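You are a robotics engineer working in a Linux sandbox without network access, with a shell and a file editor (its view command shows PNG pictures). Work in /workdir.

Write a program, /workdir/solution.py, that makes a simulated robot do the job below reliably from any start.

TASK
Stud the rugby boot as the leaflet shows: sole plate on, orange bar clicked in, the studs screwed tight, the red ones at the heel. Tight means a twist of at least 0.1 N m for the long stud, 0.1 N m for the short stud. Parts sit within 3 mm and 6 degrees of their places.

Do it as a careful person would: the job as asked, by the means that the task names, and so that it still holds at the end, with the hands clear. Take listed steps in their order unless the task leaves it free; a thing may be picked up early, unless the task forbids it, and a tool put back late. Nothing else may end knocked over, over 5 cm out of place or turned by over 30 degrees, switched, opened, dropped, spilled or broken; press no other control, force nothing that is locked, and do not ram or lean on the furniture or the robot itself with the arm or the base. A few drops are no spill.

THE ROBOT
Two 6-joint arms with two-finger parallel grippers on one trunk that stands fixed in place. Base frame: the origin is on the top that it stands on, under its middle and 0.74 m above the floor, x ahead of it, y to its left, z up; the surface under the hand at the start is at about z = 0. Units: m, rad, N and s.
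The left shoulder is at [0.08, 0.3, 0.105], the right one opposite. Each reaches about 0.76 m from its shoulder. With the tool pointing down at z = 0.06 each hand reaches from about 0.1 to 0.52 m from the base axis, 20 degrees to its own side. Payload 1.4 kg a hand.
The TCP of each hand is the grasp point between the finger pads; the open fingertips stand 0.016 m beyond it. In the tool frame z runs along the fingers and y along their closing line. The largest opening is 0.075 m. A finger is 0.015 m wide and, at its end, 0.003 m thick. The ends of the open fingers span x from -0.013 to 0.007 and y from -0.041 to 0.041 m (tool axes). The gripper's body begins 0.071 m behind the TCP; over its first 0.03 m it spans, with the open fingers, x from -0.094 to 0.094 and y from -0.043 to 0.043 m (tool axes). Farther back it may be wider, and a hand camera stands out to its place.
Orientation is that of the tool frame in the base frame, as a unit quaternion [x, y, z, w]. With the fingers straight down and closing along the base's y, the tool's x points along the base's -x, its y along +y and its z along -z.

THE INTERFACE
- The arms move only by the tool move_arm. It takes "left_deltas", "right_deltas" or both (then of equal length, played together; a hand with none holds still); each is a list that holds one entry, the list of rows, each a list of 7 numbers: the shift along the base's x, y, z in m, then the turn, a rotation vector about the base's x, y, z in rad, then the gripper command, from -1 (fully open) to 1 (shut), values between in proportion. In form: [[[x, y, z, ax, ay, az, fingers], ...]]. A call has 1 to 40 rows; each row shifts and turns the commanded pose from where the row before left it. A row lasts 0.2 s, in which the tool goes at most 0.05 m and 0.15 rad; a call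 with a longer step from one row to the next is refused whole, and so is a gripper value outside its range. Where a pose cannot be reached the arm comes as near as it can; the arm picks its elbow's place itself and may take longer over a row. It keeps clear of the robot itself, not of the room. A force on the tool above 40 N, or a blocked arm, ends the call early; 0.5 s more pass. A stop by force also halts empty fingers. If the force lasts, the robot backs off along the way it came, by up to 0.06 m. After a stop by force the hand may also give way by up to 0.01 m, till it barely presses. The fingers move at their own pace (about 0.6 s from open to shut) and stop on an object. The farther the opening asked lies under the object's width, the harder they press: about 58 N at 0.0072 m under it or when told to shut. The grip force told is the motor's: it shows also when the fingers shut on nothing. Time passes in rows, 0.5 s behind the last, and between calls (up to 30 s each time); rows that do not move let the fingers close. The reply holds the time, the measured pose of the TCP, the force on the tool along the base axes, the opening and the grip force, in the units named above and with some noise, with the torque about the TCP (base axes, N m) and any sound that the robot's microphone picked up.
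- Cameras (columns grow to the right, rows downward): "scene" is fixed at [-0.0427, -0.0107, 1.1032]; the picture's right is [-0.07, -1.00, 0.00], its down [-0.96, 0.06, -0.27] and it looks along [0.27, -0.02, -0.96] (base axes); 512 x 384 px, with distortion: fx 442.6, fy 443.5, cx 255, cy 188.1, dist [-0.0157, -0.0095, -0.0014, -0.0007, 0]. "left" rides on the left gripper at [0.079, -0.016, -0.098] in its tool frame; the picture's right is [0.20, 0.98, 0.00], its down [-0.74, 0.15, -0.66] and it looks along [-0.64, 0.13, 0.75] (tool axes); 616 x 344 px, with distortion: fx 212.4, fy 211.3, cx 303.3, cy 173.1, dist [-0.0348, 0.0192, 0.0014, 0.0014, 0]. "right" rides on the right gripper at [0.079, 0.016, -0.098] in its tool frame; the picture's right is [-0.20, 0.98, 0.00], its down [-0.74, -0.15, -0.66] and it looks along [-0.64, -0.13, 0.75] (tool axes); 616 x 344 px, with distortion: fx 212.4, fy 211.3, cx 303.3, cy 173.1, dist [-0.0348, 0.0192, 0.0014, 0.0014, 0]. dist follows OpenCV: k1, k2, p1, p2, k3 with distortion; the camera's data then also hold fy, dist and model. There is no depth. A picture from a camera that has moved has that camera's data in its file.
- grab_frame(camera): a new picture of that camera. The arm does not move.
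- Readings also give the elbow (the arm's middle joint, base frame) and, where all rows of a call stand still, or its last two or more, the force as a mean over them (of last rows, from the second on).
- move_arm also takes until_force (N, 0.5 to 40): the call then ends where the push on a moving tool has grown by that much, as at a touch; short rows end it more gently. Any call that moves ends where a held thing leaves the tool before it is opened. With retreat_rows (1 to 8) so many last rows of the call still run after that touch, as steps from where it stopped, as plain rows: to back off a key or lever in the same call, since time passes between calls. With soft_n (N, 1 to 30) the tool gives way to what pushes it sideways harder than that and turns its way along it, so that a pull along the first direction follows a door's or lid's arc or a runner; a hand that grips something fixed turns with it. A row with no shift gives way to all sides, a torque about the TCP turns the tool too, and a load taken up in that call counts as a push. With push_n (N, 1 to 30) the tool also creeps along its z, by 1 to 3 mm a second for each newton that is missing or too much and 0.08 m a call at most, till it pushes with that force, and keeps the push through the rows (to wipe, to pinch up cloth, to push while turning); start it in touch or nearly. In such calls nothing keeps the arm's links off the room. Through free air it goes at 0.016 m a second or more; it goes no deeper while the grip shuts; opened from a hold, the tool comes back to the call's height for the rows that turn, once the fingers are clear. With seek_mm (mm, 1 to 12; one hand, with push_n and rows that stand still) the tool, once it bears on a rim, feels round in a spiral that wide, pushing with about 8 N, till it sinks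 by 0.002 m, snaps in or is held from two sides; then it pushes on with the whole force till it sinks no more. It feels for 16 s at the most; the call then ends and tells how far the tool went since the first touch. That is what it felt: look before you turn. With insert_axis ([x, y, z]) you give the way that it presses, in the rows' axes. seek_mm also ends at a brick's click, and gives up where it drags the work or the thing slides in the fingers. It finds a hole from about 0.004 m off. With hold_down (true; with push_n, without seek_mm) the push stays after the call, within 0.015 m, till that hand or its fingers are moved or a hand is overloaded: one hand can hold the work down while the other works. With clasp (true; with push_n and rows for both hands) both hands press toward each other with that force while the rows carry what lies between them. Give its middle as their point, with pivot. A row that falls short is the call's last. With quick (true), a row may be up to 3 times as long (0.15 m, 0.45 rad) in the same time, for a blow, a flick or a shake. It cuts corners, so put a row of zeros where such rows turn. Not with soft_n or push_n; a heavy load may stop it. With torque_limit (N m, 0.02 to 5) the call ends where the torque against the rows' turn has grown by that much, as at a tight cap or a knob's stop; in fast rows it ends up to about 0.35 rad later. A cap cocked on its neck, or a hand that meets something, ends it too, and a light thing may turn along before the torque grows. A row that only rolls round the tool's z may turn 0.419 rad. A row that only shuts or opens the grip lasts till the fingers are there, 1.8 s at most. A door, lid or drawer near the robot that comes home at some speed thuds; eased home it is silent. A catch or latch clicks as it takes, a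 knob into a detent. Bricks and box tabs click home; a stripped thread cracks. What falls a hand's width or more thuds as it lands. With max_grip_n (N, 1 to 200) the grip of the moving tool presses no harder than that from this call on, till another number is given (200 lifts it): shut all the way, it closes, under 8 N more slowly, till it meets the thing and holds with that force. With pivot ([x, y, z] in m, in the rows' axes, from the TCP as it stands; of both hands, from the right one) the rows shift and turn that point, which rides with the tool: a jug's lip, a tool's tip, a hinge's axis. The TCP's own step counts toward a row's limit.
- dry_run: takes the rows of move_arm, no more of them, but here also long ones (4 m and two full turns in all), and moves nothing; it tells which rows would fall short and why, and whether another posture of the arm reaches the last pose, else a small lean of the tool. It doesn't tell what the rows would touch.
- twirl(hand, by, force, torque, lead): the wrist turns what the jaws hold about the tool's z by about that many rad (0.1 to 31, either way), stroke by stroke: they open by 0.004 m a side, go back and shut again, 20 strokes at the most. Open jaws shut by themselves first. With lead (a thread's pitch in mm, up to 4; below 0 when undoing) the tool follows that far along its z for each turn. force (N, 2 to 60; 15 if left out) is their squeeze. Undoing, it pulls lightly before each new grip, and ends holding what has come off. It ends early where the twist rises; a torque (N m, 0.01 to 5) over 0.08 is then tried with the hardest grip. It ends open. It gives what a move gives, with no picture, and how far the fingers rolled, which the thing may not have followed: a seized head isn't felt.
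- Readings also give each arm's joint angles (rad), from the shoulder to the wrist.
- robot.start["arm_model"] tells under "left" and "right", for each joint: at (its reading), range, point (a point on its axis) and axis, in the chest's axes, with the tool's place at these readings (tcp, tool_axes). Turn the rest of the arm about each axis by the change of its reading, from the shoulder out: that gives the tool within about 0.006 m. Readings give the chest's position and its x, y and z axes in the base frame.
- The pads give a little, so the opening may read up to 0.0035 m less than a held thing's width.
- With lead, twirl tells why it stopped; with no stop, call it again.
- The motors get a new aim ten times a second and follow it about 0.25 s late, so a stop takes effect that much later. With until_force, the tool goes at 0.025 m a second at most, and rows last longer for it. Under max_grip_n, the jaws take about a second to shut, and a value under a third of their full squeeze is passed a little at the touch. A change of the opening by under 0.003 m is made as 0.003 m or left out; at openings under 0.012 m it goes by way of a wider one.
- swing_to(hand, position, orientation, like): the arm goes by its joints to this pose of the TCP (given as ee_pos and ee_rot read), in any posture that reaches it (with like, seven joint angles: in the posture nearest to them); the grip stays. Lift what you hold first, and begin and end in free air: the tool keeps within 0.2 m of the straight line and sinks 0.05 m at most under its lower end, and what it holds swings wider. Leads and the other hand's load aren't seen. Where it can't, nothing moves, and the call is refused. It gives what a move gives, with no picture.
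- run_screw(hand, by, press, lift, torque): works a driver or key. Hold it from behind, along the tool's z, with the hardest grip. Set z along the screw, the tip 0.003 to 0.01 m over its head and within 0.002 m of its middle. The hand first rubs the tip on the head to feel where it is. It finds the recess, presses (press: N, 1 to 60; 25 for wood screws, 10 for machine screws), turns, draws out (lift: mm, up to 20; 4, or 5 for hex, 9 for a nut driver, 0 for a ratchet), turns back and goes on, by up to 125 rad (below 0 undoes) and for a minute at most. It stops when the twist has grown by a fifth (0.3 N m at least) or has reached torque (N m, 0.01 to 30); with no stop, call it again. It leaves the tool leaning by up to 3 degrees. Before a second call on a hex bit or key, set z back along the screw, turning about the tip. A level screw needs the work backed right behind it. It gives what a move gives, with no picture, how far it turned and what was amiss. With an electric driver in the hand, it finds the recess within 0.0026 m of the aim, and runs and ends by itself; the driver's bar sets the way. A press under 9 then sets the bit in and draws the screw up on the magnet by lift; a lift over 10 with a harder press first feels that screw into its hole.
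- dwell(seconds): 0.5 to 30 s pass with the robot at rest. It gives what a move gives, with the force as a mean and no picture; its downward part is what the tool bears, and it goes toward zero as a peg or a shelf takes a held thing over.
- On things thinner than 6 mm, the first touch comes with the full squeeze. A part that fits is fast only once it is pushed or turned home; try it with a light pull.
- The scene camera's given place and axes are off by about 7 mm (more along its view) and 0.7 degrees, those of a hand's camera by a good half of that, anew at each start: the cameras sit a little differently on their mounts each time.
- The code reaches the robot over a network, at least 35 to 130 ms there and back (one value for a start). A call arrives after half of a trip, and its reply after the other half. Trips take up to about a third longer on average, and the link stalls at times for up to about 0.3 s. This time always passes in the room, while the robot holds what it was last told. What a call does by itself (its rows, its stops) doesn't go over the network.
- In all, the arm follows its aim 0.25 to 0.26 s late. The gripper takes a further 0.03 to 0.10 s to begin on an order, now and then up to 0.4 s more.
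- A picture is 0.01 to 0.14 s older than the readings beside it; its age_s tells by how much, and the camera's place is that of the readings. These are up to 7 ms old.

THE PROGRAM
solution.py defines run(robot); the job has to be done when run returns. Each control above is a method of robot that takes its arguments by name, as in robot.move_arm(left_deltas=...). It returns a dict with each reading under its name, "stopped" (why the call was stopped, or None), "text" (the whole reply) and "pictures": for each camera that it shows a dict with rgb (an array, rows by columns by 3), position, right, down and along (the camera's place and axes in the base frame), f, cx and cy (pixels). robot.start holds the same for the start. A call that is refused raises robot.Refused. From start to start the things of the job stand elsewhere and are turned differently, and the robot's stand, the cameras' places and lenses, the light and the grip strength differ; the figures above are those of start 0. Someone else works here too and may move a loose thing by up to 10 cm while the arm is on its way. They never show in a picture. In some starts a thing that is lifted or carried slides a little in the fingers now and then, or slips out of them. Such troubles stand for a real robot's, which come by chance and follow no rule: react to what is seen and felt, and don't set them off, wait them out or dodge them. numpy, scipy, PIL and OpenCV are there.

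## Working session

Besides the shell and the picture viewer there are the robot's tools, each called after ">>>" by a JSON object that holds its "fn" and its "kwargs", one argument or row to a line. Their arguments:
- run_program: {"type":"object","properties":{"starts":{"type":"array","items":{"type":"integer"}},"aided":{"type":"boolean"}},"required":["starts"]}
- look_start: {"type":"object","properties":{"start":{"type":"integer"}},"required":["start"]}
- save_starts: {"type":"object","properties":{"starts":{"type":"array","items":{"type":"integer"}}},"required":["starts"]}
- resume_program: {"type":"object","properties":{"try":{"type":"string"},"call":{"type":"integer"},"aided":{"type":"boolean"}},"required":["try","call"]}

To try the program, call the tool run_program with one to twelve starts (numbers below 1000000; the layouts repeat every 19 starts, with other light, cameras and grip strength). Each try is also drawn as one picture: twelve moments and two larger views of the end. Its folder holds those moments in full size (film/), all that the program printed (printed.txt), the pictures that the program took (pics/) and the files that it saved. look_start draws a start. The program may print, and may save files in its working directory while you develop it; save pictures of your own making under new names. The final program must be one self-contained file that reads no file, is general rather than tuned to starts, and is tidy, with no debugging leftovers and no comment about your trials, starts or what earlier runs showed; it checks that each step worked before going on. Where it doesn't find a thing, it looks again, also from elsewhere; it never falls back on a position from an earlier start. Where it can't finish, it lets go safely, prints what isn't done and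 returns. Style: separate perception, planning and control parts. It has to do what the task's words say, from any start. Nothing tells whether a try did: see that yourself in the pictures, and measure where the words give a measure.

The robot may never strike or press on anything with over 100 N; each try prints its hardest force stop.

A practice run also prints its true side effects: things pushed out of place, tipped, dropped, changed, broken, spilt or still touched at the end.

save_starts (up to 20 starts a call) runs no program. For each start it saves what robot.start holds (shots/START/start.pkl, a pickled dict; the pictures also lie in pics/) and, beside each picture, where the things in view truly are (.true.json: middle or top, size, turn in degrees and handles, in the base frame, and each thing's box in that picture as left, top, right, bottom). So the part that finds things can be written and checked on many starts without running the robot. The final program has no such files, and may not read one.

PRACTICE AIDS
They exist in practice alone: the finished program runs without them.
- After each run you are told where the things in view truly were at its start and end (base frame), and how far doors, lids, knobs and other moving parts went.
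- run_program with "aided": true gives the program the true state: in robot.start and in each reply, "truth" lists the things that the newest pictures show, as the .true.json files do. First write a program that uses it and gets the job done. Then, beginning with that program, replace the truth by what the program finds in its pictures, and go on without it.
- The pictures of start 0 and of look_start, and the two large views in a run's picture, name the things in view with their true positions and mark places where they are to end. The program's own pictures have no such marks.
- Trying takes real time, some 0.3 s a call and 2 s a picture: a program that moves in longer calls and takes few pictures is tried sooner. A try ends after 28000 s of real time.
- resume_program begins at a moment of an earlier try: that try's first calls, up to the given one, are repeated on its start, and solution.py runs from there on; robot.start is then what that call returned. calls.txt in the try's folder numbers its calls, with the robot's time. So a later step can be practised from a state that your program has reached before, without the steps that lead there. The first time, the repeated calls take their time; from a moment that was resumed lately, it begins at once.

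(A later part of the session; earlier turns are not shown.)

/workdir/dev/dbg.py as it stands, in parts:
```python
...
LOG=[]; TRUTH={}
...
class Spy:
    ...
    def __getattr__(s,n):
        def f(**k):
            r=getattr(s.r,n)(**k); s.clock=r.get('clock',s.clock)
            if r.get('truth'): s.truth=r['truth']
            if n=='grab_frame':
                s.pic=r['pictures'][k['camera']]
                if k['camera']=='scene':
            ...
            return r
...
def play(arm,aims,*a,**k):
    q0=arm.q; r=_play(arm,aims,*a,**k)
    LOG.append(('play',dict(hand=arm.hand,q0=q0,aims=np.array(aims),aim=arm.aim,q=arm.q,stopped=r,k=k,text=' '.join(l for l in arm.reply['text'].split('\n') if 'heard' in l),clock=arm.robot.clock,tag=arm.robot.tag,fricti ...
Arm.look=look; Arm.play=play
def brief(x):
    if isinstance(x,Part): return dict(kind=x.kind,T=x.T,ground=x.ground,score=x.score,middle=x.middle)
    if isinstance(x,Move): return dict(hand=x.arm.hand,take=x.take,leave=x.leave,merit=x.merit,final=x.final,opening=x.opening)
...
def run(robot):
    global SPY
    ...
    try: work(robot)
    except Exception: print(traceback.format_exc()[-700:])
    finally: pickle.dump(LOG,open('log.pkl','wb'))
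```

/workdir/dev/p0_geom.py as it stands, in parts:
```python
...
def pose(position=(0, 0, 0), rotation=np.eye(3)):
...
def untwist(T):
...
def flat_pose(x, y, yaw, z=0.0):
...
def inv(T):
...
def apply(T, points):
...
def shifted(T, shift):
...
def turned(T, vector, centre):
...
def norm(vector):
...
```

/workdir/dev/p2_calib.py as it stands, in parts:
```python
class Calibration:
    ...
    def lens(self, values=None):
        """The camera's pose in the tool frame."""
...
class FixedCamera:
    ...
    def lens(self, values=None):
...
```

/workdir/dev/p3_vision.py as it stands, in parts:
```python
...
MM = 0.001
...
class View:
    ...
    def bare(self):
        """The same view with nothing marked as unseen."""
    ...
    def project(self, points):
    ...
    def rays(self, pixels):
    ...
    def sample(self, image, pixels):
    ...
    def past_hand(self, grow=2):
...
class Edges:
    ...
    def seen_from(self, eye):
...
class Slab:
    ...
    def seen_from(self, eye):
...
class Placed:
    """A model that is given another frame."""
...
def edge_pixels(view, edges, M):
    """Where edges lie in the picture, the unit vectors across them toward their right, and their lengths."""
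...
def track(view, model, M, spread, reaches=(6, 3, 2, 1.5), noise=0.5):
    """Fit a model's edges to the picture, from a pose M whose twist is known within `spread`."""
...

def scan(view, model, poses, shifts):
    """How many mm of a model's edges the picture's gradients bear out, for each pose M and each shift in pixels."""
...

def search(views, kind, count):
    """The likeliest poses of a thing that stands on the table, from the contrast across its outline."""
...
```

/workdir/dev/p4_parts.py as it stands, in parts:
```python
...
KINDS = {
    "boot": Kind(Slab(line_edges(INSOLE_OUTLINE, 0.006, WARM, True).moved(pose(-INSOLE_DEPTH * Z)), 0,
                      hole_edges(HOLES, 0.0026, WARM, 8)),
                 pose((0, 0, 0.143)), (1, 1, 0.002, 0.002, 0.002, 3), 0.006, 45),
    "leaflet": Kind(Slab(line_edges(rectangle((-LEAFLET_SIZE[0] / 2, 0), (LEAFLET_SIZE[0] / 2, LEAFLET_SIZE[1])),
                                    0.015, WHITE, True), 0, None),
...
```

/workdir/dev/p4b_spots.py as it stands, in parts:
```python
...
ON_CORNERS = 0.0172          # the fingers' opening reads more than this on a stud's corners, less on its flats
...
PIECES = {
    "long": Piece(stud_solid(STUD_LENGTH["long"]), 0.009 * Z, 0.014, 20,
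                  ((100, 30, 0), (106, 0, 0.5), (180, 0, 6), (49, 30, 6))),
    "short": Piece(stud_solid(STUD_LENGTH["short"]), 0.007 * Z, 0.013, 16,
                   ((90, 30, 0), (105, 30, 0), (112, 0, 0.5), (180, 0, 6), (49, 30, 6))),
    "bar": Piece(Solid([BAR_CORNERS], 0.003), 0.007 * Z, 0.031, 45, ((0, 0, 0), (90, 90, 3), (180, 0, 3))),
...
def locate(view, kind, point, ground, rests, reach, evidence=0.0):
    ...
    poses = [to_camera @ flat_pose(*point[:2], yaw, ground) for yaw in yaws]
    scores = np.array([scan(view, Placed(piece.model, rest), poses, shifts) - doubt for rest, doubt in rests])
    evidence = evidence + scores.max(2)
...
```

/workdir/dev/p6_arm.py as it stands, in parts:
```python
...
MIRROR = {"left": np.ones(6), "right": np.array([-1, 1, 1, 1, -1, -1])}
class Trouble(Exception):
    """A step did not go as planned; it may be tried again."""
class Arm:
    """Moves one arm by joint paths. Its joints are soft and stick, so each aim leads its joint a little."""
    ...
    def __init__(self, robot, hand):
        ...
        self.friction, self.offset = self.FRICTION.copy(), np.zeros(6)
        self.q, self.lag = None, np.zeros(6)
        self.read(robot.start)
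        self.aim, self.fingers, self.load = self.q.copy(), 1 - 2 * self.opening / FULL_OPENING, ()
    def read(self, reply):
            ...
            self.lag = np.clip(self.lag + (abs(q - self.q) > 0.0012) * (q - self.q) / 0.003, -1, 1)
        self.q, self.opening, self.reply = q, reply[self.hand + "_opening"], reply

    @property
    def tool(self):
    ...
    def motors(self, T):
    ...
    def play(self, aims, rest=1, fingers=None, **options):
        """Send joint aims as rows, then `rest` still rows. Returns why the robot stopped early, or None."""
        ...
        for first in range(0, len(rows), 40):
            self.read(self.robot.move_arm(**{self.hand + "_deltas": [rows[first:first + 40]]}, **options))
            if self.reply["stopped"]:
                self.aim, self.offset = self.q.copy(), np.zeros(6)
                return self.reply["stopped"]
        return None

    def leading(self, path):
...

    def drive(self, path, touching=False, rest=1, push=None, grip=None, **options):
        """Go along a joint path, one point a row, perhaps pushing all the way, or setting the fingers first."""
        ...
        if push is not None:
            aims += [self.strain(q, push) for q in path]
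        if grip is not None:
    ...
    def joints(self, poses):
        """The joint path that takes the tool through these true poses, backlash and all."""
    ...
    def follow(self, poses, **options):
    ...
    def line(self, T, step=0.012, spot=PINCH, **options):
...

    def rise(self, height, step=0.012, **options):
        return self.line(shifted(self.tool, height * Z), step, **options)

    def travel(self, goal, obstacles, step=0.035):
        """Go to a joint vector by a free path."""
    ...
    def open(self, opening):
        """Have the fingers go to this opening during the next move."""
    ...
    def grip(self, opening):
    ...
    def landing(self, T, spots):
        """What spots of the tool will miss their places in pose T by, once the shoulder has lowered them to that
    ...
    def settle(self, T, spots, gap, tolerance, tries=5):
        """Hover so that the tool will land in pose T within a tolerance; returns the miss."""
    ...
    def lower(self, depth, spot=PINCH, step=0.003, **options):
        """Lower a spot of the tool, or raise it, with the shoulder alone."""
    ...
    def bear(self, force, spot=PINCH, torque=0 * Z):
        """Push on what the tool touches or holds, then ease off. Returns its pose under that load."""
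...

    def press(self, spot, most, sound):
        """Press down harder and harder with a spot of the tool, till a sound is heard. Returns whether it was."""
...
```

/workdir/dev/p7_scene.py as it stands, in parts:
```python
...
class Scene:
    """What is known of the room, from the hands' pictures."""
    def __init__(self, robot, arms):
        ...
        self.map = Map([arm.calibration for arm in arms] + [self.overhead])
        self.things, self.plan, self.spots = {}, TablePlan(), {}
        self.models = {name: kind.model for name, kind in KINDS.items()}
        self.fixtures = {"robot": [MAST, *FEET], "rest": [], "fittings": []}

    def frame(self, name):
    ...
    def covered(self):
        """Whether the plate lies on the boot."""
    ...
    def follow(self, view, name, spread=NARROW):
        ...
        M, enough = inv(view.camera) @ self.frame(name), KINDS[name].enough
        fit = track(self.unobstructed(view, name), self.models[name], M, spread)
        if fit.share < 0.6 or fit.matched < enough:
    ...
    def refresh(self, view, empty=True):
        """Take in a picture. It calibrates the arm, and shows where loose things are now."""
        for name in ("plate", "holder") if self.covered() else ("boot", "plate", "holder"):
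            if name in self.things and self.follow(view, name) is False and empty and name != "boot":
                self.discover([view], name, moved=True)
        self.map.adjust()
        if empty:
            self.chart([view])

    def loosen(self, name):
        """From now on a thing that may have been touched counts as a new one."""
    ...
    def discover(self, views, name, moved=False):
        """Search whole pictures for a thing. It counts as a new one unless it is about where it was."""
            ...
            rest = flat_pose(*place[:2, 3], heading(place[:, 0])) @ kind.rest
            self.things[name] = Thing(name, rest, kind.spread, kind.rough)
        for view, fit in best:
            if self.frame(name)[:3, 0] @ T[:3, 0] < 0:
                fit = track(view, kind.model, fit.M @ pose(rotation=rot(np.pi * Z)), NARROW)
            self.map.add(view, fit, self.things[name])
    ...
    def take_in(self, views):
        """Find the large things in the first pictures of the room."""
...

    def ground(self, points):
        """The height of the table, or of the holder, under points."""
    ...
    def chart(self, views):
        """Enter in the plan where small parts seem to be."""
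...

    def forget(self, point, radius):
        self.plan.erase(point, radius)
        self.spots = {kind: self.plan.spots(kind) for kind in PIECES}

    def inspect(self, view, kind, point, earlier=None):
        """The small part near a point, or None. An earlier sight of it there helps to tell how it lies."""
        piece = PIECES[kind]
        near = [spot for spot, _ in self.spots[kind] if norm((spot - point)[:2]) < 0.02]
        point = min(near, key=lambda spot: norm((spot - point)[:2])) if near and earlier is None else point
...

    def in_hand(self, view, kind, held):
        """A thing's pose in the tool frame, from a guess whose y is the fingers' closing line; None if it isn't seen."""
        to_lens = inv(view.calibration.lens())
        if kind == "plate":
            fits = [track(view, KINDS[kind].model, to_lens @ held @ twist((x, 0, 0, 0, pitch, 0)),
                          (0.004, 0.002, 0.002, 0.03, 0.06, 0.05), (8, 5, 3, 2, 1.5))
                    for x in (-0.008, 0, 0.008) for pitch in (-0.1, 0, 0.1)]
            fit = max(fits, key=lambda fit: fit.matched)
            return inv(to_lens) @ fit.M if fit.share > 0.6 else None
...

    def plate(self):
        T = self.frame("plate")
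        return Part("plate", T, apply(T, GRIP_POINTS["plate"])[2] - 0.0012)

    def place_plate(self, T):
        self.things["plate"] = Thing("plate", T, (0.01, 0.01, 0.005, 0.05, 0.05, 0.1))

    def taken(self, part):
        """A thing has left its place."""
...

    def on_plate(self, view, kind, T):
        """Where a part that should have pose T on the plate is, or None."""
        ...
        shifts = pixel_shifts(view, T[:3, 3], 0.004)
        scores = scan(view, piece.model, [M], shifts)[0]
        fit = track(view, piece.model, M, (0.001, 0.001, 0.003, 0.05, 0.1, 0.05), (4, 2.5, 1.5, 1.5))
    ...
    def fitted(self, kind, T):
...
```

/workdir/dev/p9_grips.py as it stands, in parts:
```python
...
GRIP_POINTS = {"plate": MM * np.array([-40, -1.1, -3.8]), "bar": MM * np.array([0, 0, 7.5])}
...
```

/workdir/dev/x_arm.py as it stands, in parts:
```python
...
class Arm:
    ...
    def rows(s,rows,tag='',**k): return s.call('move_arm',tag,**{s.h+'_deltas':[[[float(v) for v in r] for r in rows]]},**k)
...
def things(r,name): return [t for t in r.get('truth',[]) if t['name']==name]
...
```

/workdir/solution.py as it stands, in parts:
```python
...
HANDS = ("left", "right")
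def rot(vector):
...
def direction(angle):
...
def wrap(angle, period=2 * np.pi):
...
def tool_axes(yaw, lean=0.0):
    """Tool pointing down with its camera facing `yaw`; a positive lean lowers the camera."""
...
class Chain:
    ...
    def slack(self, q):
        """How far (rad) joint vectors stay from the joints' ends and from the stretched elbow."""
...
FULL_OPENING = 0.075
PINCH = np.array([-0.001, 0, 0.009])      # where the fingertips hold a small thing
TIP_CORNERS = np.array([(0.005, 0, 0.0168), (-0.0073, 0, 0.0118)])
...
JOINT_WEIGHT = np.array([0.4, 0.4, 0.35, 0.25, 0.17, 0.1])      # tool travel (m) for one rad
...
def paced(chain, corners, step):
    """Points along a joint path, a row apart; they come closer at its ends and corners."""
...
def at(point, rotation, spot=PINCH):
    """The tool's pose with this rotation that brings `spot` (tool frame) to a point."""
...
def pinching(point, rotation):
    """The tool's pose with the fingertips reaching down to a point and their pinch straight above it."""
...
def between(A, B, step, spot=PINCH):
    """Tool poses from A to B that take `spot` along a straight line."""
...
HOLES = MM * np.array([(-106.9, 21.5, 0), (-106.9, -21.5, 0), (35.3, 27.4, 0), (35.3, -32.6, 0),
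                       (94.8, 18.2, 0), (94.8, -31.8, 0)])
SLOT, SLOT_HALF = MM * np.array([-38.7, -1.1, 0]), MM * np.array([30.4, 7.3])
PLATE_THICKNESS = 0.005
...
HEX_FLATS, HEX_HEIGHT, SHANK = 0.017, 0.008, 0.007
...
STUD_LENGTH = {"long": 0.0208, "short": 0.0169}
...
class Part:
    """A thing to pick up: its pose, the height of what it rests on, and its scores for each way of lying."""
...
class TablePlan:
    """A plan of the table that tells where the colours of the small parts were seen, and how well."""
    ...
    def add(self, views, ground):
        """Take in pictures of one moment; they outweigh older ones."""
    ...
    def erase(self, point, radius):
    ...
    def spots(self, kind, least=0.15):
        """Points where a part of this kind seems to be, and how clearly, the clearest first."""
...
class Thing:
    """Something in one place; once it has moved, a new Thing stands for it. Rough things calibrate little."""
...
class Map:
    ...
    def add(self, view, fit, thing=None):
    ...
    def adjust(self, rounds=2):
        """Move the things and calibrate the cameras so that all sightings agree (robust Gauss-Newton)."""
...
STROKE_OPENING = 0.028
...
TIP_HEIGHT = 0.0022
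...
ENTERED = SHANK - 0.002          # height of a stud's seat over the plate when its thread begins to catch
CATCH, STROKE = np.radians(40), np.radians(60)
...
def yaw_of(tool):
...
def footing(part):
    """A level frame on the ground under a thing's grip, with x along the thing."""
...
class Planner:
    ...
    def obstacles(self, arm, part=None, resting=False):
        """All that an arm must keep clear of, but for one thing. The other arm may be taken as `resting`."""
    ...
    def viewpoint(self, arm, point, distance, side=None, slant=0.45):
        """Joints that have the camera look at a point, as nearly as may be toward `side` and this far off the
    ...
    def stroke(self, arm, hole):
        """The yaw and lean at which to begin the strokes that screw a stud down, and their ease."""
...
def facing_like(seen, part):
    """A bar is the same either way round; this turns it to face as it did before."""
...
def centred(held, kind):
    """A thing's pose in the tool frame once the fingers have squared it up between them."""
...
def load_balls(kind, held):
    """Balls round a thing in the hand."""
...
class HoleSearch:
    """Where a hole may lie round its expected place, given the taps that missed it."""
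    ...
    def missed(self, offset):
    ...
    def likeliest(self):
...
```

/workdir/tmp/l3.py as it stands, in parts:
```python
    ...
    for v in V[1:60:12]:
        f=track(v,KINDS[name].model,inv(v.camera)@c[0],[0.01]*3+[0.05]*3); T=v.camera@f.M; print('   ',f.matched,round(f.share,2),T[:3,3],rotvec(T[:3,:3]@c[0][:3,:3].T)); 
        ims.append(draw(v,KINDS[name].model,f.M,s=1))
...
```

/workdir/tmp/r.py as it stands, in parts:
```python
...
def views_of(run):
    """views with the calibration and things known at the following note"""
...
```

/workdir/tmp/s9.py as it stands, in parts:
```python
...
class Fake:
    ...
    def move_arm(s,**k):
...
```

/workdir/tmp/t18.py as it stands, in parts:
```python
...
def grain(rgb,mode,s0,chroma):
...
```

```bash
cd /workdir; python - <<'E'
import re
def sub(f,a,b,n=1):
    s=open(f).read(); assert a in s,(f,a); open(f,'w').write(s.replace(a,b) if n==0 else s.replace(a,b,n))
# ---- vision: scan over several views
s=open('dev/p3_vision.py').read()
i=s.index('def scan('); j=s.index('def search(')
s=s[:i]+'''def grain(view):
    """For each pixel, the doubled direction of its gradient, as long as the gradient is clear, and a toll."""
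    gx, gy = (cv2.Sobel(np.log(view.rgb + 8), cv2.CV_32F, *order, scale=1 / 8) for order in ((1, 0), (0, 1)))
    xx, xy, yy = (gx * gx).sum(2), (gx * gy).sum(2), (gy * gy).sum(2)
    steep = np.sqrt(xx + yy + 1e-9)
    steep *= steep + 0.15
    return np.dstack([(xx - yy) / steep, 2 * xy / steep, np.full_like(xy, -0.1)]) * view.open[..., None]


def scan(views, model, poses, shifts):
    """How many mm of a model's edges show in all of a camera's pictures, for each pose M and each shift in pixels."""
    view, grains, scores = views[0], [grain(view) for view in views], []
    for M in poses:
        pixels, across, length = edge_pixels(view, model.seen_from(inv(M)[:3, 3]), M)
        wanted = np.c_[across[:, 0] ** 2 - across[:, 1] ** 2, 2 * across.prod(1), np.ones(len(across))]
        shown = [np.einsum("spk,pk->sp", view.sample(image, shifts[:, None] + pixels), wanted) for image in grains]
        scores.append(np.min(shown, axis=0) @ length * M[2, 3] / view.focal[0] / MM)
    return np.array(scores)


'''+s[j:]
open('dev/p3_vision.py','w').write(s)
sub('dev/p4b_spots.py','scan(view, Placed','scan([view], Placed')
s=open('dev/p7_scene.py').read()
i=s.index('    def in_hand('); j=s.index('    def plate(self)')
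s=s[:i]+'''    def plate_in_hand(self, view, held):
        """The plate's pose in the tool frame, from the one it had when gripped; None if it isn't seen."""
        to_lens, pivot = inv(view.calibration.lens()), apply(held, GRIP_POINTS["plate"])
        guesses = [turned(held @ pose(x * X), pitch * Y, pivot) for x in (0, -0.008, 0.008) for pitch in np.arange(-5, 6) * 0.06]
        fits = [track(view, KINDS["plate"].model, to_lens @ guess, (0.004, 0.002, 0.003, 0.03, 0.06, 0.05), (8, 5, 3, 2, 1.5))
                for guess in guesses]
        fit = max(fits, key=lambda fit: fit.matched)
        self.score = fit.share
        return inv(to_lens) @ fit.M if fit.share > 0.55 else None

    def part_in_hand(self, views, kind, held):
        """The same for a small part. It stays in place in these pictures, and what lies behind it does not."""
        piece, views, to_lens = PIECES[kind], [view.bare() for view in views], inv(views[0].calibration.lens())
        view, middle = views[-1], apply(held, piece.middle)
        model = Placed(piece.model, flat_pose(0, 0, np.pi / 6 * (kind != "bar" and view.opening > ON_CORNERS)))
        pitches, slides = np.arange(-12, 13) * 0.04, np.repeat(np.arange(-20, 21) * 0.7, 3)
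        poses = [to_lens @ turned(held, pitch * Y, middle) for pitch in pitches]
        shifts = np.c_[0.2 * np.sign(to_lens[0, 0]) * slides + np.resize([-1, 0, 1], len(slides)), -slides]
        scores = scan(views, model, poses, shifts) - piece.enough * (0.6 * abs(pitches)[:, None] + 0.015 * abs(slides))
        k, j = np.unravel_index(scores.argmax(), scores.shape)
        centre = apply(to_lens, middle)
        ray = view.rays(view.project(centre) + shifts[j])[0]
        guess = shifted(poses[k], ray * norm(centre) / norm(ray) - centre)
        fit = track(view, model, guess, (0.0005, 0.0005, 0.0005, 0.01, 0.03, 0.02), (1.5, 1.5))
        self.score = scores[k, j]
        return inv(to_lens) @ fit.M if scores[k, j] > 0.5 * piece.enough else None

'''+s[j:]
s=s.replace('scan(view, piece.model, [M], shifts)','scan([view], piece.model, [M], shifts)')
open('dev/p7_scene.py','w').write(s)
sub('dev/dbg.py','print(traceback.format_exc()[-700:])',"t=traceback.format_exc().split('\\n'); print(t[-2],'|',[l.split(', in ')[-1]+':'+l.split(',')[1][6:] for l in t if l.startswith('  File')][2:])")
E
cat > tmp/v2.py <<'E'
exec(open('/workdir/tmp/r.py').read())
sc=Scene.__new__(Scene)
for run in ['029_start3','029_start10','029_start1','029_start0','028_start0','028_start3']:
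    for v in views_of(run):
        if hasattr(v,'next') and v.next['tag']=='in hand' and v.next['a'][0]=='plate':
            held=v.next['a'][1]; t=time.time(); T=sc.plate_in_hand(v.past_hand(),held)
            print(run,sc.score,None if T is None else untwist(inv(held)@T)*1000,time.time()-t,[ (x['centre'],x['tilt']) for x in v.truth if x['name']=='sole plate'],None if T is None else (v.calibration.tool(v.q,v.lag)@T)[:3,3])
E
python tmp/v2.py
```

```text
029_start3 0.7339449541284404 [-0.5799 -0.5383 -1.2363 -5.0569  5.3538 -2.4633] 0.16694879531860352 [([0.368, 0.054, 0.193], 1)] [0.3646 0.0549 0.1934]
029_start10 0.8235294117647058 [-0.1635 -0.2374 -0.2461 -5.9688  4.8904  3.1052] 0.16829752922058105 [([0.368, 0.004, 0.191], 1)] [0.3786 0.0038 0.1929]
029_start1 0.7946428571428571 [-0.8144 -0.0689 -0.7774 55.2414  7.0399 10.9017] 0.16722822189331055 [([0.367, 0.003, 0.19], 1)] [ 0.3759 -0.0037  0.1909]
029_start0 0.7454545454545455 [-1.6612  0.3748 -5.0743  2.1669 87.9977 20.5379] 0.1693894863128662 [([0.368, 0.005, 0.185], 6)] [0.3681 0.0021 0.1866]
028_start0 0.7961165048543689 [-0.7002 -0.1955 -0.4072 -7.1383 -1.2097  1.6571] 0.16182494163513184 [([0.369, 0.005, 0.188], 0)] [0.3694 0.003  0.1909]
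028_start3 0.7614678899082569 [ 0.3472 -0.8755 -0.5549  6.1084  7.708  -4.2956] 0.162245512008667 [([0.366, 0.053, 0.194], 1)] [0.3624 0.0532 0.195 ]
```

```bash
cd /workdir; python - <<'E'
def sub(f,a,b,n=1):
    s=open(f).read(); assert a in s,(f,a); open(f,'w').write(s.replace(a,b,n))
f='dev/p6_arm.py'
sub(f,'''        self.q, self.lag = None, np.zeros(6)
''','''        self.q, self.lag, self.snaps = None, np.zeros(6), 0
''')
sub(f,'''        self.q, self.opening, self.reply = q, reply[self.hand + "_opening"], reply
''','''        self.q, self.opening = q, reply[self.hand + "_opening"]
''')
sub(f,'''            self.read(self.robot.move_arm(**{self.hand + "_deltas": [rows[first:first + 40]]}, **options))
            if self.reply["stopped"]:
                self.aim, self.offset = self.q.copy(), np.zeros(6)
                return self.reply["stopped"]
        return None
''','''            reply = self.robot.move_arm(**{self.hand + "_deltas": [rows[first:first + 40]]}, **options)
            self.read(reply)
            self.snaps += "snap" in reply["text"]
            stopped = reply["stopped"]
            if stopped:
                self.aim, self.offset = self.q.copy(), np.zeros(6)
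            if len(self.load) and (self.opening < 0.008 or "left the tool" in (stopped or "")):
                self.load = ()
                raise Trouble("it slipped from the fingers")
            if stopped:
                return stopped
        return None
''')
sub(f,"push=None, grip=None, **options):","push=None, spot=PINCH, grip=None, **options):")
sub(f,"self.strain(q, push) for","self.strain(q, push, spot) for")
sub(f,'''    def rise(self, height, step=0.012, **options):
        return self.line(shifted(self.tool, height * Z), step, **options)
''','''    def rise(self, height, step=0.012):
        """Go straight up, or as nearly so as the joints allow."""
        path = self.joints(between(self.tool, shifted(self.tool, height * Z), step))
        if np.isnan(path).any() or (path[:, 2] + self.chain.crank).min() < 0.15:
            self.lower(-height, step=step)
        else:
            self.drive(np.clip(path, self.chain.low + 0.02, self.chain.high - 0.02))
''')
s=open(f).read(); i=s.index('    def press(')
s=s[:i]+'''    def press(self, spot, most):
        """Press down harder and harder with a spot of the tool, till something snaps."""
        q, trim, snaps, start = self.q, np.zeros(6), self.snaps, apply(self.tool, spot)
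        for force in np.arange(4, most, 3):
            strain = self.strain(q, -force * Z, spot)
            stopped = self.play([q + self.offset + strain + trim + self.friction * np.tanh(strain / 0.004)])
            if self.snaps > snaps or stopped or norm(apply(self.tool, spot) - start) > 0.012:
                break
            trim += 0.5 * (q - self.q) * [1, 0, 1, 1, 1, 1]
        note("pressed", force / 1000, self.snaps > snaps, trim, apply(self.tool, spot) - start)
        self.play([self.aim + share * (q + self.offset - self.aim) for share in (0.4, 0.8, 1)])
'''
open(f,'w').write(s)
f='dev/dbg.py'
s=open(f).read()
s=s.replace("r=getattr(s.r,n)(**k); s.clock","r=getattr(s.r,n)(**k); s.last=r; s.clock").replace("arm.reply","arm.robot.last")
s=s.replace("q0=arm.q; r=_play(arm,aims,*a,**k)\n","q0=arm.q; x=None\n    try: r=_play(arm,aims,*a,**k)\n    except Trouble as e: x=e; r=str(e)\n").replace("truth=arm.robot.truth))); return r\n","truth=arm.robot.truth)))\n    if x: raise x\n    return r\n")
open(f,'w').write(s)

f='dev/p7_scene.py'
sub(f,'''        """Take in a picture. It calibrates the arm, and shows where loose things are now."""
        for name in ("plate", "holder") if self.covered() else ("boot", "plate", "holder"):
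            if name in self.things and self.follow(view, name) is False and empty and name != "boot":
                self.discover([view], name, moved=True)
        self.map.adjust()
''','''        """Take in a picture. It calibrates the arm, and shows where loose things are now."""
        self.in_sight = set()
        for name in ("plate", "holder") if self.covered() else ("boot", "plate", "holder"):
            seen = self.follow(view, name) if name in self.things else None
            if seen or (seen is False and empty and name != "boot" and self.discover([view], name, moved=True)):
                self.in_sight.add(name)
        self.map.adjust()
''')
sub(f,'''            self.things[name] = Thing(name, rest, kind.spread, kind.rough)
''','''            self.things[name] = Thing(name, rest, kind.spread, kind.rough)
            if moved and name == "plate":
                self.place_plate(T)
''')
sub(f,'''        self.things, self.plan, self.spots = {}, TablePlan(), {}
        self.models = {name: kind.model for name, kind in KINDS.items()}
''','''        self.things, self.plan, self.spots, self.in_sight = {}, TablePlan(), {}, set()
''')
sub(f,'self.models[name]','KINDS[name].model')
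sub(f,'''    def ground(self, points):''','''    def take_in_again(self, views):
        """Find the loose things afresh."""
        for name in ("plate", "holder"):
            if not (name in self.things and any([self.follow(view, name) for view in views])):
                self.discover(views, name, moved=True)
        self.map.adjust()
        self.plan = TablePlan()
        self.chart(views)

    def ground(self, points):''')
sub(f,'''    def plate(self):
        T = self.frame("plate")
        return Part("plate", T, apply(T, GRIP_POINTS["plate"])[2] - 0.0012)

''','')
sub(f,'''        piece = PIECES[kind]
        near = [spot''','''        if kind == "plate":
            T = self.frame(kind)
            return Part(kind, T, apply(T, GRIP_POINTS[kind])[2] - 0.0012) if kind in self.in_sight else None
        piece = PIECES[kind]
        near = [spot''')
sub(f,'"""The small part near a point, or None.','"""The thing of this kind near a point, or None.')
sub(f,'''    def forget(self, point, radius):
        self.plan.erase(point, radius)
        self.spots = {kind: self.plan.spots(kind) for kind in PIECES}
''','''    def places(self, kind):
        """Points where things of a kind seem to be, the likeliest first."""
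        if kind == "plate":
            return [self.frame(kind)[:3, 3]] if kind in self.things else []
        return [point for point, _ in self.spots[kind]]

    def forget(self, kind, point):
        """A thing is not in this place, or no longer."""
        if kind == "plate":
            del self.things[kind]
        else:
            self.plan.erase(point, PIECES[kind].radius + 0.004)
            self.spots = {name: self.plan.spots(name) for name in PIECES}
            self.loosen("holder")
''')
s=open(f).read(); i=s.index('    def taken('); j=s.index('    def on_plate('); open(f,'w').write(s[:i]+s[j:])
E
cat > dev/p8_job.py <<'E'

# ======================================================================================
# Control: fetching things
# ======================================================================================

# Joint vectors of the left arm with the hand above everything and its camera on the table.
OVERVIEWS = np.array([(-0.5, -0.4, 1.33, 1.5, 0, 0), (-0.35, 0, 1.15, 1.5, -0.7, 1.9),
                      (0.35, -0.2, 1.3, 1.5, -0.5, 1.8), (-0.7, -0.2, 1.2, 1.5, 0.6, -1.8)])
HOVER = 0.04
WIDTHS = {"plate": (0.038, 0.052), "bar": (0.011, 0.018), "long": (0.013, 0.031), "short": (0.013, 0.027)}
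NAMES = {"plate": "sole plate", "bar": "orange bar", "long": "red stud", "short": "grey stud"}


def note(*a):
    pass


class Handler:
    """Looks for things, picks them up and lays them down, one arm at a time."""

    def __init__(self, robot):
        self.arms = [Arm(robot, hand) for hand in HANDS]
        self.scene = Scene(robot, self.arms)
        self.planner = Planner(self.scene)
        self.carried, self.turn = None, 0

    def rest(self, arm):
        if norm((arm.q - arm.rest) * JOINT_WEIGHT) > 0.03:
            arm.travel(arm.rest, self.planner.obstacles(arm))

    def go(self, arm, goal, part=None):
        """Take an arm to a joint vector, with the other arm out of its way."""
        self.rest(next(other for other in self.arms if other is not arm))
        arm.travel(goal, self.planner.obstacles(arm, part))

    def hover(self, arm, T, height=HOVER, part=None):
        self.go(arm, arm.motors(shifted(T, height * Z)), part)

    def look(self, arm):
        view = self.scene.look(arm)
        self.scene.refresh(view, empty=not len(arm.load))
        return view

    def go_look(self, point, distance, arms=None, **how):
        options = [(arm, *self.planner.viewpoint(arm, point, distance, **how)) for arm in arms or self.arms]
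        arm, goal, cost = min(options, key=lambda option: option[2])
        if not np.isfinite(cost):
            raise Trouble("there is no place to look from")
        arm.open(FULL_OPENING)
        self.go(arm, goal)
        return self.look(arm)

    def overview(self):
        """Pictures of the whole table, each time from somewhat different places. The arms begin and end at rest."""
        views, sway = [self.scene.look()], np.sin(2.4 * self.turn) * np.array([0.15, 0, 0, 0, 0.1, 0])
        self.turn += 1
        for arm in self.arms:
            arm.open(FULL_OPENING)
            for q in OVERVIEWS + sway:
                arm.drive(paced(arm.chain, [arm.q, q * MIRROR[arm.hand]], 0.04), rest=2)
                views.append(self.scene.look(arm))
            arm.drive(paced(arm.chain, [arm.q, arm.rest], 0.04))
        return views

    def survey(self):
        """Find the large things, and look at the boot from all sides."""
        for arm in self.arms:
            if norm((arm.q - arm.rest) * JOINT_WEIGHT) > 0.03:
                lifted = np.minimum(arm.q, [9, -0.25, 9, 9, 9, 9])
                arm.drive(paced(arm.chain, [arm.q, lifted, arm.rest], 0.035))
        for _ in range(3):
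            self.scene.take_in(self.overview())
            if len(self.scene.things) == len(KINDS):
                break
        if "boot" not in self.scene.things:
            raise Trouble("the boot is not in sight")
        for arm in self.arms[::-1]:
            for side in (-1.2, 0.8):
                self.go_look(self.scene.frame("boot")[:3, 3], 0.24, [arm], side=side * MIRROR[arm.hand][0], slant=0.8)

    def leads(self, kind, near):
        """Places at which to look for a thing: first those known, then those that a new overview shows."""
        if near is not None:
            yield near
        for fresh in (False, True):
            if fresh:
                note("overview", kind)
                for arm in self.arms:
                    self.rest(arm)
                self.scene.take_in_again(self.overview())
            for _ in range(6):
                places = self.scene.places(kind)
                if places:
                    yield places[self.turn // 2 % len(places)]

    def find(self, kind, near=None):
        """Look closely at the likeliest places of a thing till it is seen."""
        for point in self.leads(kind, near):
            part = self.scene.inspect(self.go_look(point, 0.26 if kind == "plate" else 0.17), kind, point)
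            if part:
                return part
            note("not there", kind, point)
            self.scene.forget(kind, point)
        raise Trouble(f"no {NAMES[kind]} is in sight")

    def approach(self, part, move):
        """Hover over a thing and look again. Returns it as it is now, and whether the move still suits it."""
        move.arm.open(move.opening)
        self.hover(move.arm, move.take, part=part)
        seen = self.scene.inspect(self.look(move.arm), part.kind, part.middle, part)
        if seen is None:
            note("gone", part)
            return self.find(part.kind), False
        seen = facing_like(seen, part)
        change = untwist(inv(footing(part)) @ footing(seen))
        move.take = footing(seen) @ inv(footing(part)) @ move.take
        return seen, norm(change[:3]) < 0.008 and norm(change[3:]) < 0.2 and abs(seen.tilt - part.tilt) < 0.3

    def pick(self, part, move):
        """Grip a thing and lift it. Returns its pose in the tool frame."""
        arm, T = move.arm, part.T
        arm.line(shifted(move.take, 0.008 * Z))
        miss = arm.settle(move.take, [PINCH], 0.008, 0.0012, 3)
        if part.kind in STUD_LENGTH and part.tilt > 0.3 and move.final:
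            arm.line(shifted(move.take, -0.005 * Z), 0.004, touching=True)
            floor = apply(arm.tool, TIP_CORNERS)[:, 2].min() - part.ground
            T = shifted(T, max(floor, -0.002) * Z)
            note("floor", floor)
        else:
            arm.line(move.take, 0.004)
            arm.settle(move.take, [PINCH], 0, 0.002, 2)
        note("at part", part, miss, apply(arm.tool, PINCH) - apply(move.take, PINCH))
        arm.grip(0)
        held = centred(inv(arm.tool) @ T, part.kind)
        note("gripped", arm.opening)
        if not WIDTHS[part.kind][0] < arm.opening < WIDTHS[part.kind][1]:
            self.let_go(arm, move.opening)
            raise Trouble(f"the fingers missed the {NAMES[part.kind]}")
        self.scene.forget(part.kind, part.middle)
        arm.load, self.carried = load_balls(part.kind, held), (part, move, held)
        arm.rise(HOVER, 0.008)
        return held

    def let_go(self, arm, opening):
        arm.load, self.carried = (), None
        arm.grip(opening)
        arm.rise(HOVER, 0.01)

    def put_down(self, T):
        """Lay what is carried down with the tool in pose T. Returns where its middle is."""
        part, move, held = self.carried
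        arm = move.arm
        self.hover(arm, T)
        arm.line(shifted(T, 0.006 * Z))
        arm.line(shifted(T, -0.002 * Z), 0.003, touching=True)
        part = Part(part.kind, arm.tool @ held, 0.0)
        if part.kind == "plate":
            self.scene.place_plate(part.T)
        self.let_go(arm, move.opening)
        self.look(arm)
        return part.middle

    def fetch(self, kind, seat):
        """Get a thing in hand with a grip that can put it in its seat, a pose that `seat()` tells."""
        part = self.find(kind)
        for _ in range(8):
            move = self.planner.move(part, seat())
            note("plan", part, move)
            if move.merit < 0:
                raise Trouble(f"there is no way to grip the {NAMES[kind]}")
            if kind == "plate" and move.final and not self.scene.covered():
                self.hover(move.arm, move.leave)
                self.look(move.arm)
            part, suits = self.approach(part, move)
            if suits:
                self.pick(part, move)
                if move.final:
                    return move
                part = self.find(kind, self.put_down(move.leave))
        raise Trouble(f"the {NAMES[kind]} could not be taken")

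    def present(self):
        """Hold what is carried over its seat and look at both. Returns its pose in the tool frame."""
        part, move, held = self.carried
        arm = move.arm
        self.hover(arm, move.leave, HOVER + 0.01)
        if part.kind == "plate":
            seen = self.scene.plate_in_hand(self.scene.look(arm), held)
        else:
            first = self.look(arm)
            arm.line(shifted(move.leave, 0.03 * Z))
            seen = self.scene.part_in_hand([first, self.look(arm)], part.kind, held)
        note("in hand", part.kind, held, seen, arm.tool, self.scene.score / 1000)
        if seen is None:
            raise Trouble(f"the {NAMES[part.kind]} does not sit right in the fingers")
        self.carried = part, move, seen
        return seen

    def recover(self):
        """After trouble: put what is in hand back where it was, or else let go of it low down, and get clear."""
        self.turn += 1
        if self.carried and len(self.carried[1].arm.load):
            arm, take = self.carried[1].arm, self.carried[1].take
            try:
                arm.rise(0.02)
                self.put_down(take)
            except Trouble:
                arm.lower(max(apply(arm.tool, PINCH)[2] - 0.02, 0.001), step=0.01, until_force=10)
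        self.carried = None
        for arm in self.arms:
            if norm((arm.q - arm.rest) * JOINT_WEIGHT) > 0.03:
                self.let_go(arm, max(arm.opening + 0.012, STROKE_OPENING))
                self.rest(arm)


# ======================================================================================
# Control: the job
# ======================================================================================

BAR_SEAT = pose(SLOT - PLATE_THICKNESS * Z)
TWIST = 0.25          # N m, at which a stud counts as tight


class Job(Handler):
    def __init__(self, robot):
        super().__init__(robot)
        self.started = {}

    def set_in(self, arm, T, spots):
        """Lower the plate over the inserts, where it is in tool pose T, and wiggle it if it catches on them."""
        def height():
            return (apply(arm.tool, spots) - apply(T, spots))[:, 2]

        arm.line(shifted(T, (PLATE_THICKNESS + 0.004) * Z), 0.008)
        miss = arm.settle(T, spots, PLATE_THICKNESS + 0.003, 0.0005, 6)
        note("hover", miss, arm.landing(T, spots)[0].mean(0))
        arm.lower(height().mean() + 0.003, step=0.002)
        note("lowered", (apply(arm.tool, spots) - apply(T, spots)).mean(0), height())
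        for size in (0.002, 0.003, 0.004, 0.005):
            if height().max() < 0.45 * PLATE_THICKNESS:
                break
            level, middle = shifted(T, height().mean() * Z), apply(T, spots).mean(0)
            sway = [turned(shifted(level, size * direction(angle)), 3 * size * np.sin(1.5 * angle) * Z, middle)
                    for angle in np.arange(12) * np.pi / 3]
            arm.follow(np.array(sway + [level]), push=-1.5 * Z)
            note("wiggled", (apply(arm.tool, spots) - apply(T, spots)).mean(0), height())

    def fit_plate(self):
        move = self.fetch("plate", lambda: self.scene.frame("boot"))
        arm, held = move.arm, self.present()
        self.set_in(arm, self.scene.frame("boot") @ inv(held), apply(held, HOLES[[0, 1, 4, 5]]))
        self.scene.place_plate(arm.tool @ held)
        self.let_go(arm, move.opening)
        self.look(arm)
        off = apply(inv(self.scene.frame("boot")) @ self.scene.frame("plate"), HOLES) - HOLES
        note("plate off", off.mean(0), off[:, 2], "plate" in self.scene.in_sight)
        if "plate" not in self.scene.in_sight or off[:, 2].max() > 0.0015 or norm(off).max() > 0.003:
            raise Trouble("the sole plate has not dropped over the inserts")

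    def tuck_in(self, arm, seat, held):
        """Dip one corner of the bar into the slot, slide it into the slot's corner, and lay the bar down."""
        seat = facing_like(Part("bar", seat, 0), Part("bar", arm.tool @ held, 0)).T
        end = np.sign(held[0, 0]) * -1

        def tool(side, inward, height, pitch, roll):
            corner, R = MM * np.array([30 * end, 7 * side, 0]), rot(end * pitch * Y) @ rot(-side * roll * X)
            return seat @ at(corner + MM * np.array([-end * inward[0], -side * inward[1], height]), R, corner) @ inv(held)

        side = max((-1, 1), key=lambda side: arm.chain.slack(arm.motors(tool(side, (5, 2), 8, 0.18, 0.12))))
        corner, dipped = apply(held, MM * np.array([30 * end, 7 * side, 0])), tool(side, (5, 2), 5, 0.18, 0.12)
        along, across = end * seat[:3, 0], side * seat[:3, 1]
        arm.line(shifted(dipped, 0.006 * Z), 0.008)
        miss = arm.settle(dipped, [corner], 0.005, 0.0007, 4)
        def where(): return apply(inv(seat) @ arm.tool, corner) * (end, side, 1) - (0.03, 0.007, 0), untwist(inv(seat) @ arm.tool @ held)[3:]
        note("hover", miss, *where())
        arm.lower((apply(arm.tool, corner) - apply(dipped, corner))[2] + 0.003, corner)
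        note("dipped", *where())
        last = dipped
        for shape, push in ((((4, -0.5), 2, 0.18, 0.12), across), (((3, -0.5), 1, 0.18, 0), across),
                            (((-1, 0), 1, 0.18, 0), 1.5 * along), (((-1, 0), 1, 0, 0), along)):
            T = tool(side, *shape)
            arm.follow(between(last, T, 0.002 if shape[2] == 0.18 and shape[3] else 0.004, corner), push=push - 1.5 * Z, spot=corner)
            last = T
            note("tucked", *where())

    def fit_bar(self):
        def seat():
            return self.scene.frame("plate") @ BAR_SEAT

        move = self.fetch("bar", seat)
        arm, snaps = move.arm, move.arm.snaps
        for _ in range(4):
            held = self.present()
            self.tuck_in(arm, seat(), held)
            if arm.snaps == snaps:
                arm.press(apply(held, 0.002 * Z), 36)
            if arm.snaps > snaps:
                break
            arm.rise(0.02)
        else:
            raise Trouble("the orange bar has not clicked in")
        self.scene.fitted("bar", seat())
        self.let_go(arm, move.opening)
        note("bar done")

    def find_hole(self, arm, T, tip):
        """Tap with a stud's shank round its place in tool pose T, first beside it for the height, till it drops in."""
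        search, levels = HoleSearch(0.0015), []
        offset, gap = 0.004 * direction(yaw_of(T)), 0.006
        arm.line(shifted(T, offset + gap * Z), 0.008, tip)
        for _ in range(25):
            level = np.median(levels) if levels else -0.002
            target = shifted(T, offset + level * Z)
            arm.settle(target, [tip], gap, 0.0005 if levels else 0.001, 2)
            aim = arm.landing(target, [tip])[0][0] + offset
            arm.lower((apply(arm.tool, tip) - apply(target, tip))[2] + 0.0045, tip)
            spot = apply(arm.tool, tip) - apply(T, tip)
            note("tap", offset[:2], aim[:2], spot, arm.q - arm.aim)
            if levels and spot[2] < level - 0.0012:
                return True
            levels.append(spot[2])
            search.missed(spot)
            offset, gap = search.likeliest(), 0.003
            arm.lower(-gap, tip)
        return False

    def catch_thread(self, arm, T, tip):
        """Turn a stud that is in its hole a little way, and try with a light pull whether its thread holds."""
        point = apply(arm.tool, tip)
        start = at(point, T[:3, :3], tip)
        arm.follow(np.array([turned(start, -angle * Z, point) for angle in np.linspace(0, CATCH, 18)]), push=-2.5 * Z)
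        note("turned", apply(arm.tool, tip) - point)
        rise = (apply(arm.bear(2.0 * Z), tip) - point)[2]
        note("pulled", rise)
        return rise < 0.006

    def start_stud(self, kind, hole):
        """Set a stud in its hole so that it holds. Returns a tool yaw at which the fingers face its flats."""
        def seat():
            return self.scene.frame("plate") @ pose(hole)

        move = self.fetch(kind, seat)
        arm = move.arm
        for _ in range(3):
            held = self.present()
            tip = apply(held, -SHANK * Z)
            T = at(seat()[:3, 3], tool_axes(yaw_of(move.leave), np.arctan2(-held[0, 2], -held[2, 2])), tip)
            if self.find_hole(arm, T, tip) and self.catch_thread(arm, T, tip):
                break
            arm.rise(0.015)
        else:
            raise Trouble("the stud's thread does not catch")
        flats = yaw_of(arm.tool) + np.pi / 6 * (arm.opening > ON_CORNERS)
        self.let_go(arm, move.opening)
        note("started", flats)
        return flats

    def screw_down(self, kind, hole, flats, strokes=60):
        """Turn a stud stroke by stroke till it bears a twist without giving. False if no stud is there."""
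        seat = self.scene.frame("plate") @ pose(hole)
        arm, yaw, lean, _ = max(((arm, *self.planner.stroke(arm, seat[:3, 3])) for arm in self.arms),
                                key=lambda plan: min(plan[3], 1.2) + 0.3 * (norm(plan[0].q - plan[0].rest) > 0.2))

        def tool(angle):
            return pinching(centre + TIP_HEIGHT * Z, tool_axes(angle, lean))

        def turn(first, last, step):
            way = wrap(last - first)
            return np.array([tool(first + part) for part in np.linspace(0, way, int(abs(way) / step) + 2)[1:]])

        centre, first = seat[:3, 3], yaw - (yaw - flats + 0.05) % STROKE
        arm.open(STROKE_OPENING)
        self.hover(arm, tool(first))
        view = self.look(arm)
        seat = self.scene.frame("plate") @ pose(hole)
        seen = self.scene.on_plate(view, kind, flat_pose(*seat[:2, 3], flats, seat[2, 3] + ENTERED))
        note("standing", arm.hand, yaw, lean, None if seen is None else seen[:3, 3] - seat[:3, 3], self.scene.score / 1000)
        centre = seat[:3, 3].copy()
        arm.line(tool(first), 0.006)
        arm.settle(tool(first), [PINCH], 0, 0.001, 3)
        for count in range(strokes):
            stopped = arm.follow(turn(first, yaw - STROKE, 0.14 if count < 28 else 0.07), touching=True, grip=0, torque_limit=TWIST)
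            reached = yaw_of(arm.tool)
            note("stroke", count, apply(arm.tool, PINCH) - apply(tool(reached), PINCH), arm.opening, wrap(reached - yaw + STROKE), bool(stopped))
            if arm.opening < WIDTHS[kind][0]:
                self.let_go(arm, STROKE_OPENING)
                return False
            if stopped:
                stopped = arm.follow(turn(reached, reached - 0.2, 0.03), touching=True, torque_limit=0.8 * TWIST)
                note("tight", bool(stopped), wrap(reached - yaw_of(arm.tool)))
                if stopped and wrap(reached - yaw_of(arm.tool)) < 0.12:
                    break
            arm.follow(turn(yaw_of(arm.tool), yaw, 0.14), grip=STROKE_OPENING)
            first = yaw
        else:
            if strokes > 50:
                raise Trouble("the stud does not get tight")
        self.scene.fitted(kind, seat)
        self.let_go(arm, STROKE_OPENING)
        return True

    def fit_stud(self, kind, k, **how):
        if k not in self.started:
            self.started[k] = self.start_stud(kind, HOLES[k])
        if not self.screw_down(kind, HOLES[k], self.started[k], **how):
            del self.started[k]
            raise Trouble("the stud is not in its hole")

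    def attempt(self, step, tries=5):
        """Do a step, and after trouble do it again. Returns the last trouble if it stays undone."""
        for _ in range(tries):
            try:
                return step()
            except Trouble as trouble:
                last = trouble
                note("trouble", str(trouble))
                try:
                    self.recover()
                except Trouble as worse:
                    note("worse", str(worse))
        return last
E
cat > dev/y4.py <<'E'
def work(robot):
    job=Job(robot); robot.tag='survey'; job.survey()
    if job.attempt(job.fit_plate,3): return
    job.attempt(job.fit_bar,2)
    for k in (0,2,5):
        job.attempt(lambda: job.fit_stud('long' if k<2 else 'short',k,strokes=60 if k==0 else 2),2)
        pickle.dump(LOG,open('log.pkl','wb'))
E
./mk dev/y4.py; python -m pyflakes solution.py 2>/dev/null | head; python - <<'E'
import numpy as np
# sign check: which end of the bar lies under the camera
exec(open('/workdir/tmp/r.py').read())
T=tool_axes(0,0.6); held=inv(pose((0,0,0),T))@pose(); print(held[0,0],(T@np.array([0.079,0,-0.098])))
E
```

```text
-0.8253356149096783 [-0.1205  0.      0.0363]
```

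```bash
cd /workdir; sed -i 's/end = np.sign(held\[0, 0\]) \* -1/end = np.sign(held[0, 0])/' dev/p8_job.py; ./mk dev/y4.py
```

```text
(no output)
```

>>> {"fn": "run_program", "kwargs": {
  "starts": [0,3,10,4],
  "aided": true
}}

```text
start 0: the program ran to its end; ended at 884 s after 468 calls; force stops 0; side effects: none; picture: runs/030_start0/film.png
truly, at the start (base frame, m): sole plate middle [0.509, 0.336, 0.015], turned -9.0 degrees; torsion bar middle [0.256, 0.108, 0.007], turned 61.0 degrees; long stud middle [0.43, -0.173, 0.009], turned 2.0 degrees; long stud middle [0.293, -0.332, 0.022], turned -90.0 degrees; short stud middle [0.152, -0.091, 0.009], turned -133.0 degrees; short stud middle [0.154, -0.168, 0.009], turned -71.0 degrees; short stud middle [0.428, -0.287, 0.009], turned 61.0 degrees; short stud middle [0.482, -0.372, 0.009], turned -43.0 degrees; stud holder middle [0.32, -0.28, 0.008], turned -90.0 degrees; sole plate rest middle [0.51, 0.34, 0.006], turned -9.0 degrees; leaflet middle [0.616, -0.069, 0.133], turned -104.0 degrees
truly, at the end (base frame, m): sole plate middle [0.367, 0.0, 0.14], turned -90.0 degrees; torsion bar middle [0.369, 0.037, 0.145], turned 89.0 degrees; long stud middle [0.392, 0.105, 0.15], turned 140.0 degrees; long stud middle [0.293, -0.332, 0.022], turned -90.0 degrees; short stud middle [0.152, -0.091, 0.009], turned -133.0 degrees; short stud middle [0.154, -0.168, 0.009], turned -71.0 degrees; short stud middle [0.397, -0.037, 0.152], turned 100.0 degrees; short stud middle [0.338, -0.097, 0.152], turned 40.0 degrees; stud holder middle [0.32, -0.28, 0.008], turned -90.0 degrees; leaflet middle [0.616, -0.069, 0.133], turned -104.0 degrees; sole plate rest middle [0.51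, 0.34, 0.006], turned -9.0 degrees

start 3: the program ran to its end; ended at 814 s after 376 calls; force stops 0; side effects: none; picture: runs/030_start3/film.png
truly, at the start (base frame, m): sole plate middle [0.325, 0.363, 0.015], turned -4.0 degrees; torsion bar middle [0.275, 0.244, 0.007], turned 114.0 degrees; long stud middle [0.41, -0.227, 0.022], turned -98.0 degrees; long stud middle [0.223, -0.198, 0.009], turned 78.0 degrees; short stud middle [0.117, 0.033, 0.009], turned -153.0 degrees; short stud middle [0.224, -0.136, 0.009], turned -124.0 degrees; short stud middle [0.402, -0.279, 0.02], turned -98.0 degrees; short stud middle [0.394, -0.33, 0.02], turned -98.0 degrees; stud holder middle [0.375, -0.275, 0.008], turned -98.0 degrees; sole plate rest middle [0.325, 0.366, 0.006], turned -4.0 degrees; leaflet middle [0.674, 0.044, 0.133], turned -93.0 degrees
truly, at the end (base frame, m): sole plate middle [0.366, 0.05, 0.14], turned -90.0 degrees; torsion bar middle [0.369, 0.087, 0.145], turned 90.0 degrees; long stud middle [0.392, 0.155, 0.15], turned -32.0 degrees; long stud middle [0.223, -0.198, 0.009], turned 78.0 degrees; short stud middle [0.338, -0.047, 0.152], turned 70.0 degrees; short stud middle [0.224, -0.136, 0.009], turned -124.0 degrees; short stud middle [0.397, 0.013, 0.152], turned 170.0 degrees; short stud middle [0.394, -0.33, 0.02], turned -98.0 degrees; stud holder middle [0.374, -0.275, 0.008], turned -98.0 degrees; leaflet middle [0.674, 0.044, 0.133], turned -93.0 degrees

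start 10: the program ran to its end; ended at 1263 s after 790 calls; force stops 0; side effects: none; picture: runs/030_start10/film.png
truly, at the start (base frame, m): sole plate middle [0.418, 0.365, 0.015], turned 28.0 degrees; long stud middle [0.252, -0.069, 0.009], turned 122.0 degrees; long stud middle [0.415, -0.436, 0.009], turned 85.0 degrees; short stud middle [0.2, -0.111, 0.009], turned -66.0 degrees; short stud middle [0.156, -0.198, 0.009], turned -120.0 degrees; short stud middle [0.347, -0.28, 0.02], turned -90.0 degrees; short stud middle [0.494, -0.345, 0.009], turned 71.0 degrees; sole plate rest middle [0.417, 0.368, 0.006], turned 28.0 degrees; stud holder middle [0.32, -0.28, 0.008], turned -90.0 degrees; leaflet middle [0.651, -0.037, 0.133], turned -78.0 degrees
truly, at the end (base frame, m): sole plate middle [0.367, 0.0, 0.14], turned -90.0 degrees; torsion bar middle [0.369, 0.037, 0.145], turned -89.0 degrees; long stud middle [0.26, -0.1, 0.009], turned -148.0 degrees; long stud middle [0.392, 0.105, 0.15], turned -153.0 degrees; short stud middle [0.17, -0.098, 0.009], turned 115.0 degrees; short stud middle [0.338, -0.097, 0.152], turned 30.0 degrees; short stud middle [0.397, -0.037, 0.152], turned 161.0 degrees; short stud middle [0.494, -0.345, 0.009], turned 71.0 degrees; stud holder middle [0.318, -0.28, 0.008], turned -90.0 degrees; leaflet middle [0.651, -0.037, 0.133], turned -78.0 degrees; sole plate rest middle [0.417, 0.368, 0.006], turned 28.0 degrees

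start 4: the program ran to its end; ended at 173 s after 87 calls; force stops 0; side effects: none; picture: runs/030_start4/film.png
truly, at the start (base frame, m): sole plate middle [0.294, 0.353, 0.015], turned 16.0 degrees; torsion bar middle [0.201, 0.112, 0.007], turned 24.0 degrees; long stud middle [0.347, -0.228, 0.022], turned -90.0 degrees; long stud middle [0.41, -0.414, 0.009], turned 54.0 degrees; short stud middle [0.25, -0.149, 0.009], turned 37.0 degrees; short stud middle [0.14, -0.212, 0.009], turned 21.0 degrees; short stud middle [0.456, -0.229, 0.009], turned 16.0 degrees; short stud middle [0.459, -0.348, 0.009], turned -174.0 degrees; stud holder middle [0.32, -0.28, 0.008], turned -90.0 degrees; sole plate rest middle [0.293, 0.357, 0.006], turned 16.0 degrees; leaflet middle [0.619, -0.067, 0.133], turned -82.0 degrees
truly, at the end (base frame, m): sole plate middle [0.294, 0.353, 0.015], turned 16.0 degrees; torsion bar middle [0.201, 0.112, 0.007], turned 24.0 degrees; long stud middle [0.347, -0.228, 0.022], turned -90.0 degrees; long stud middle [0.41, -0.414, 0.009], turned 54.0 degrees; short stud middle [0.25, -0.149, 0.009], turned 37.0 degrees; short stud middle [0.14, -0.212, 0.009], turned 21.0 degrees; short stud middle [0.456, -0.229, 0.009], turned 16.0 degrees; short stud middle [0.459, -0.348, 0.009], turned -174.0 degrees; stud holder middle [0.32, -0.28, 0.008], turned -90.0 degrees; sole plate rest middle [0.293, 0.357, 0.006], turned 16.0 degrees
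```

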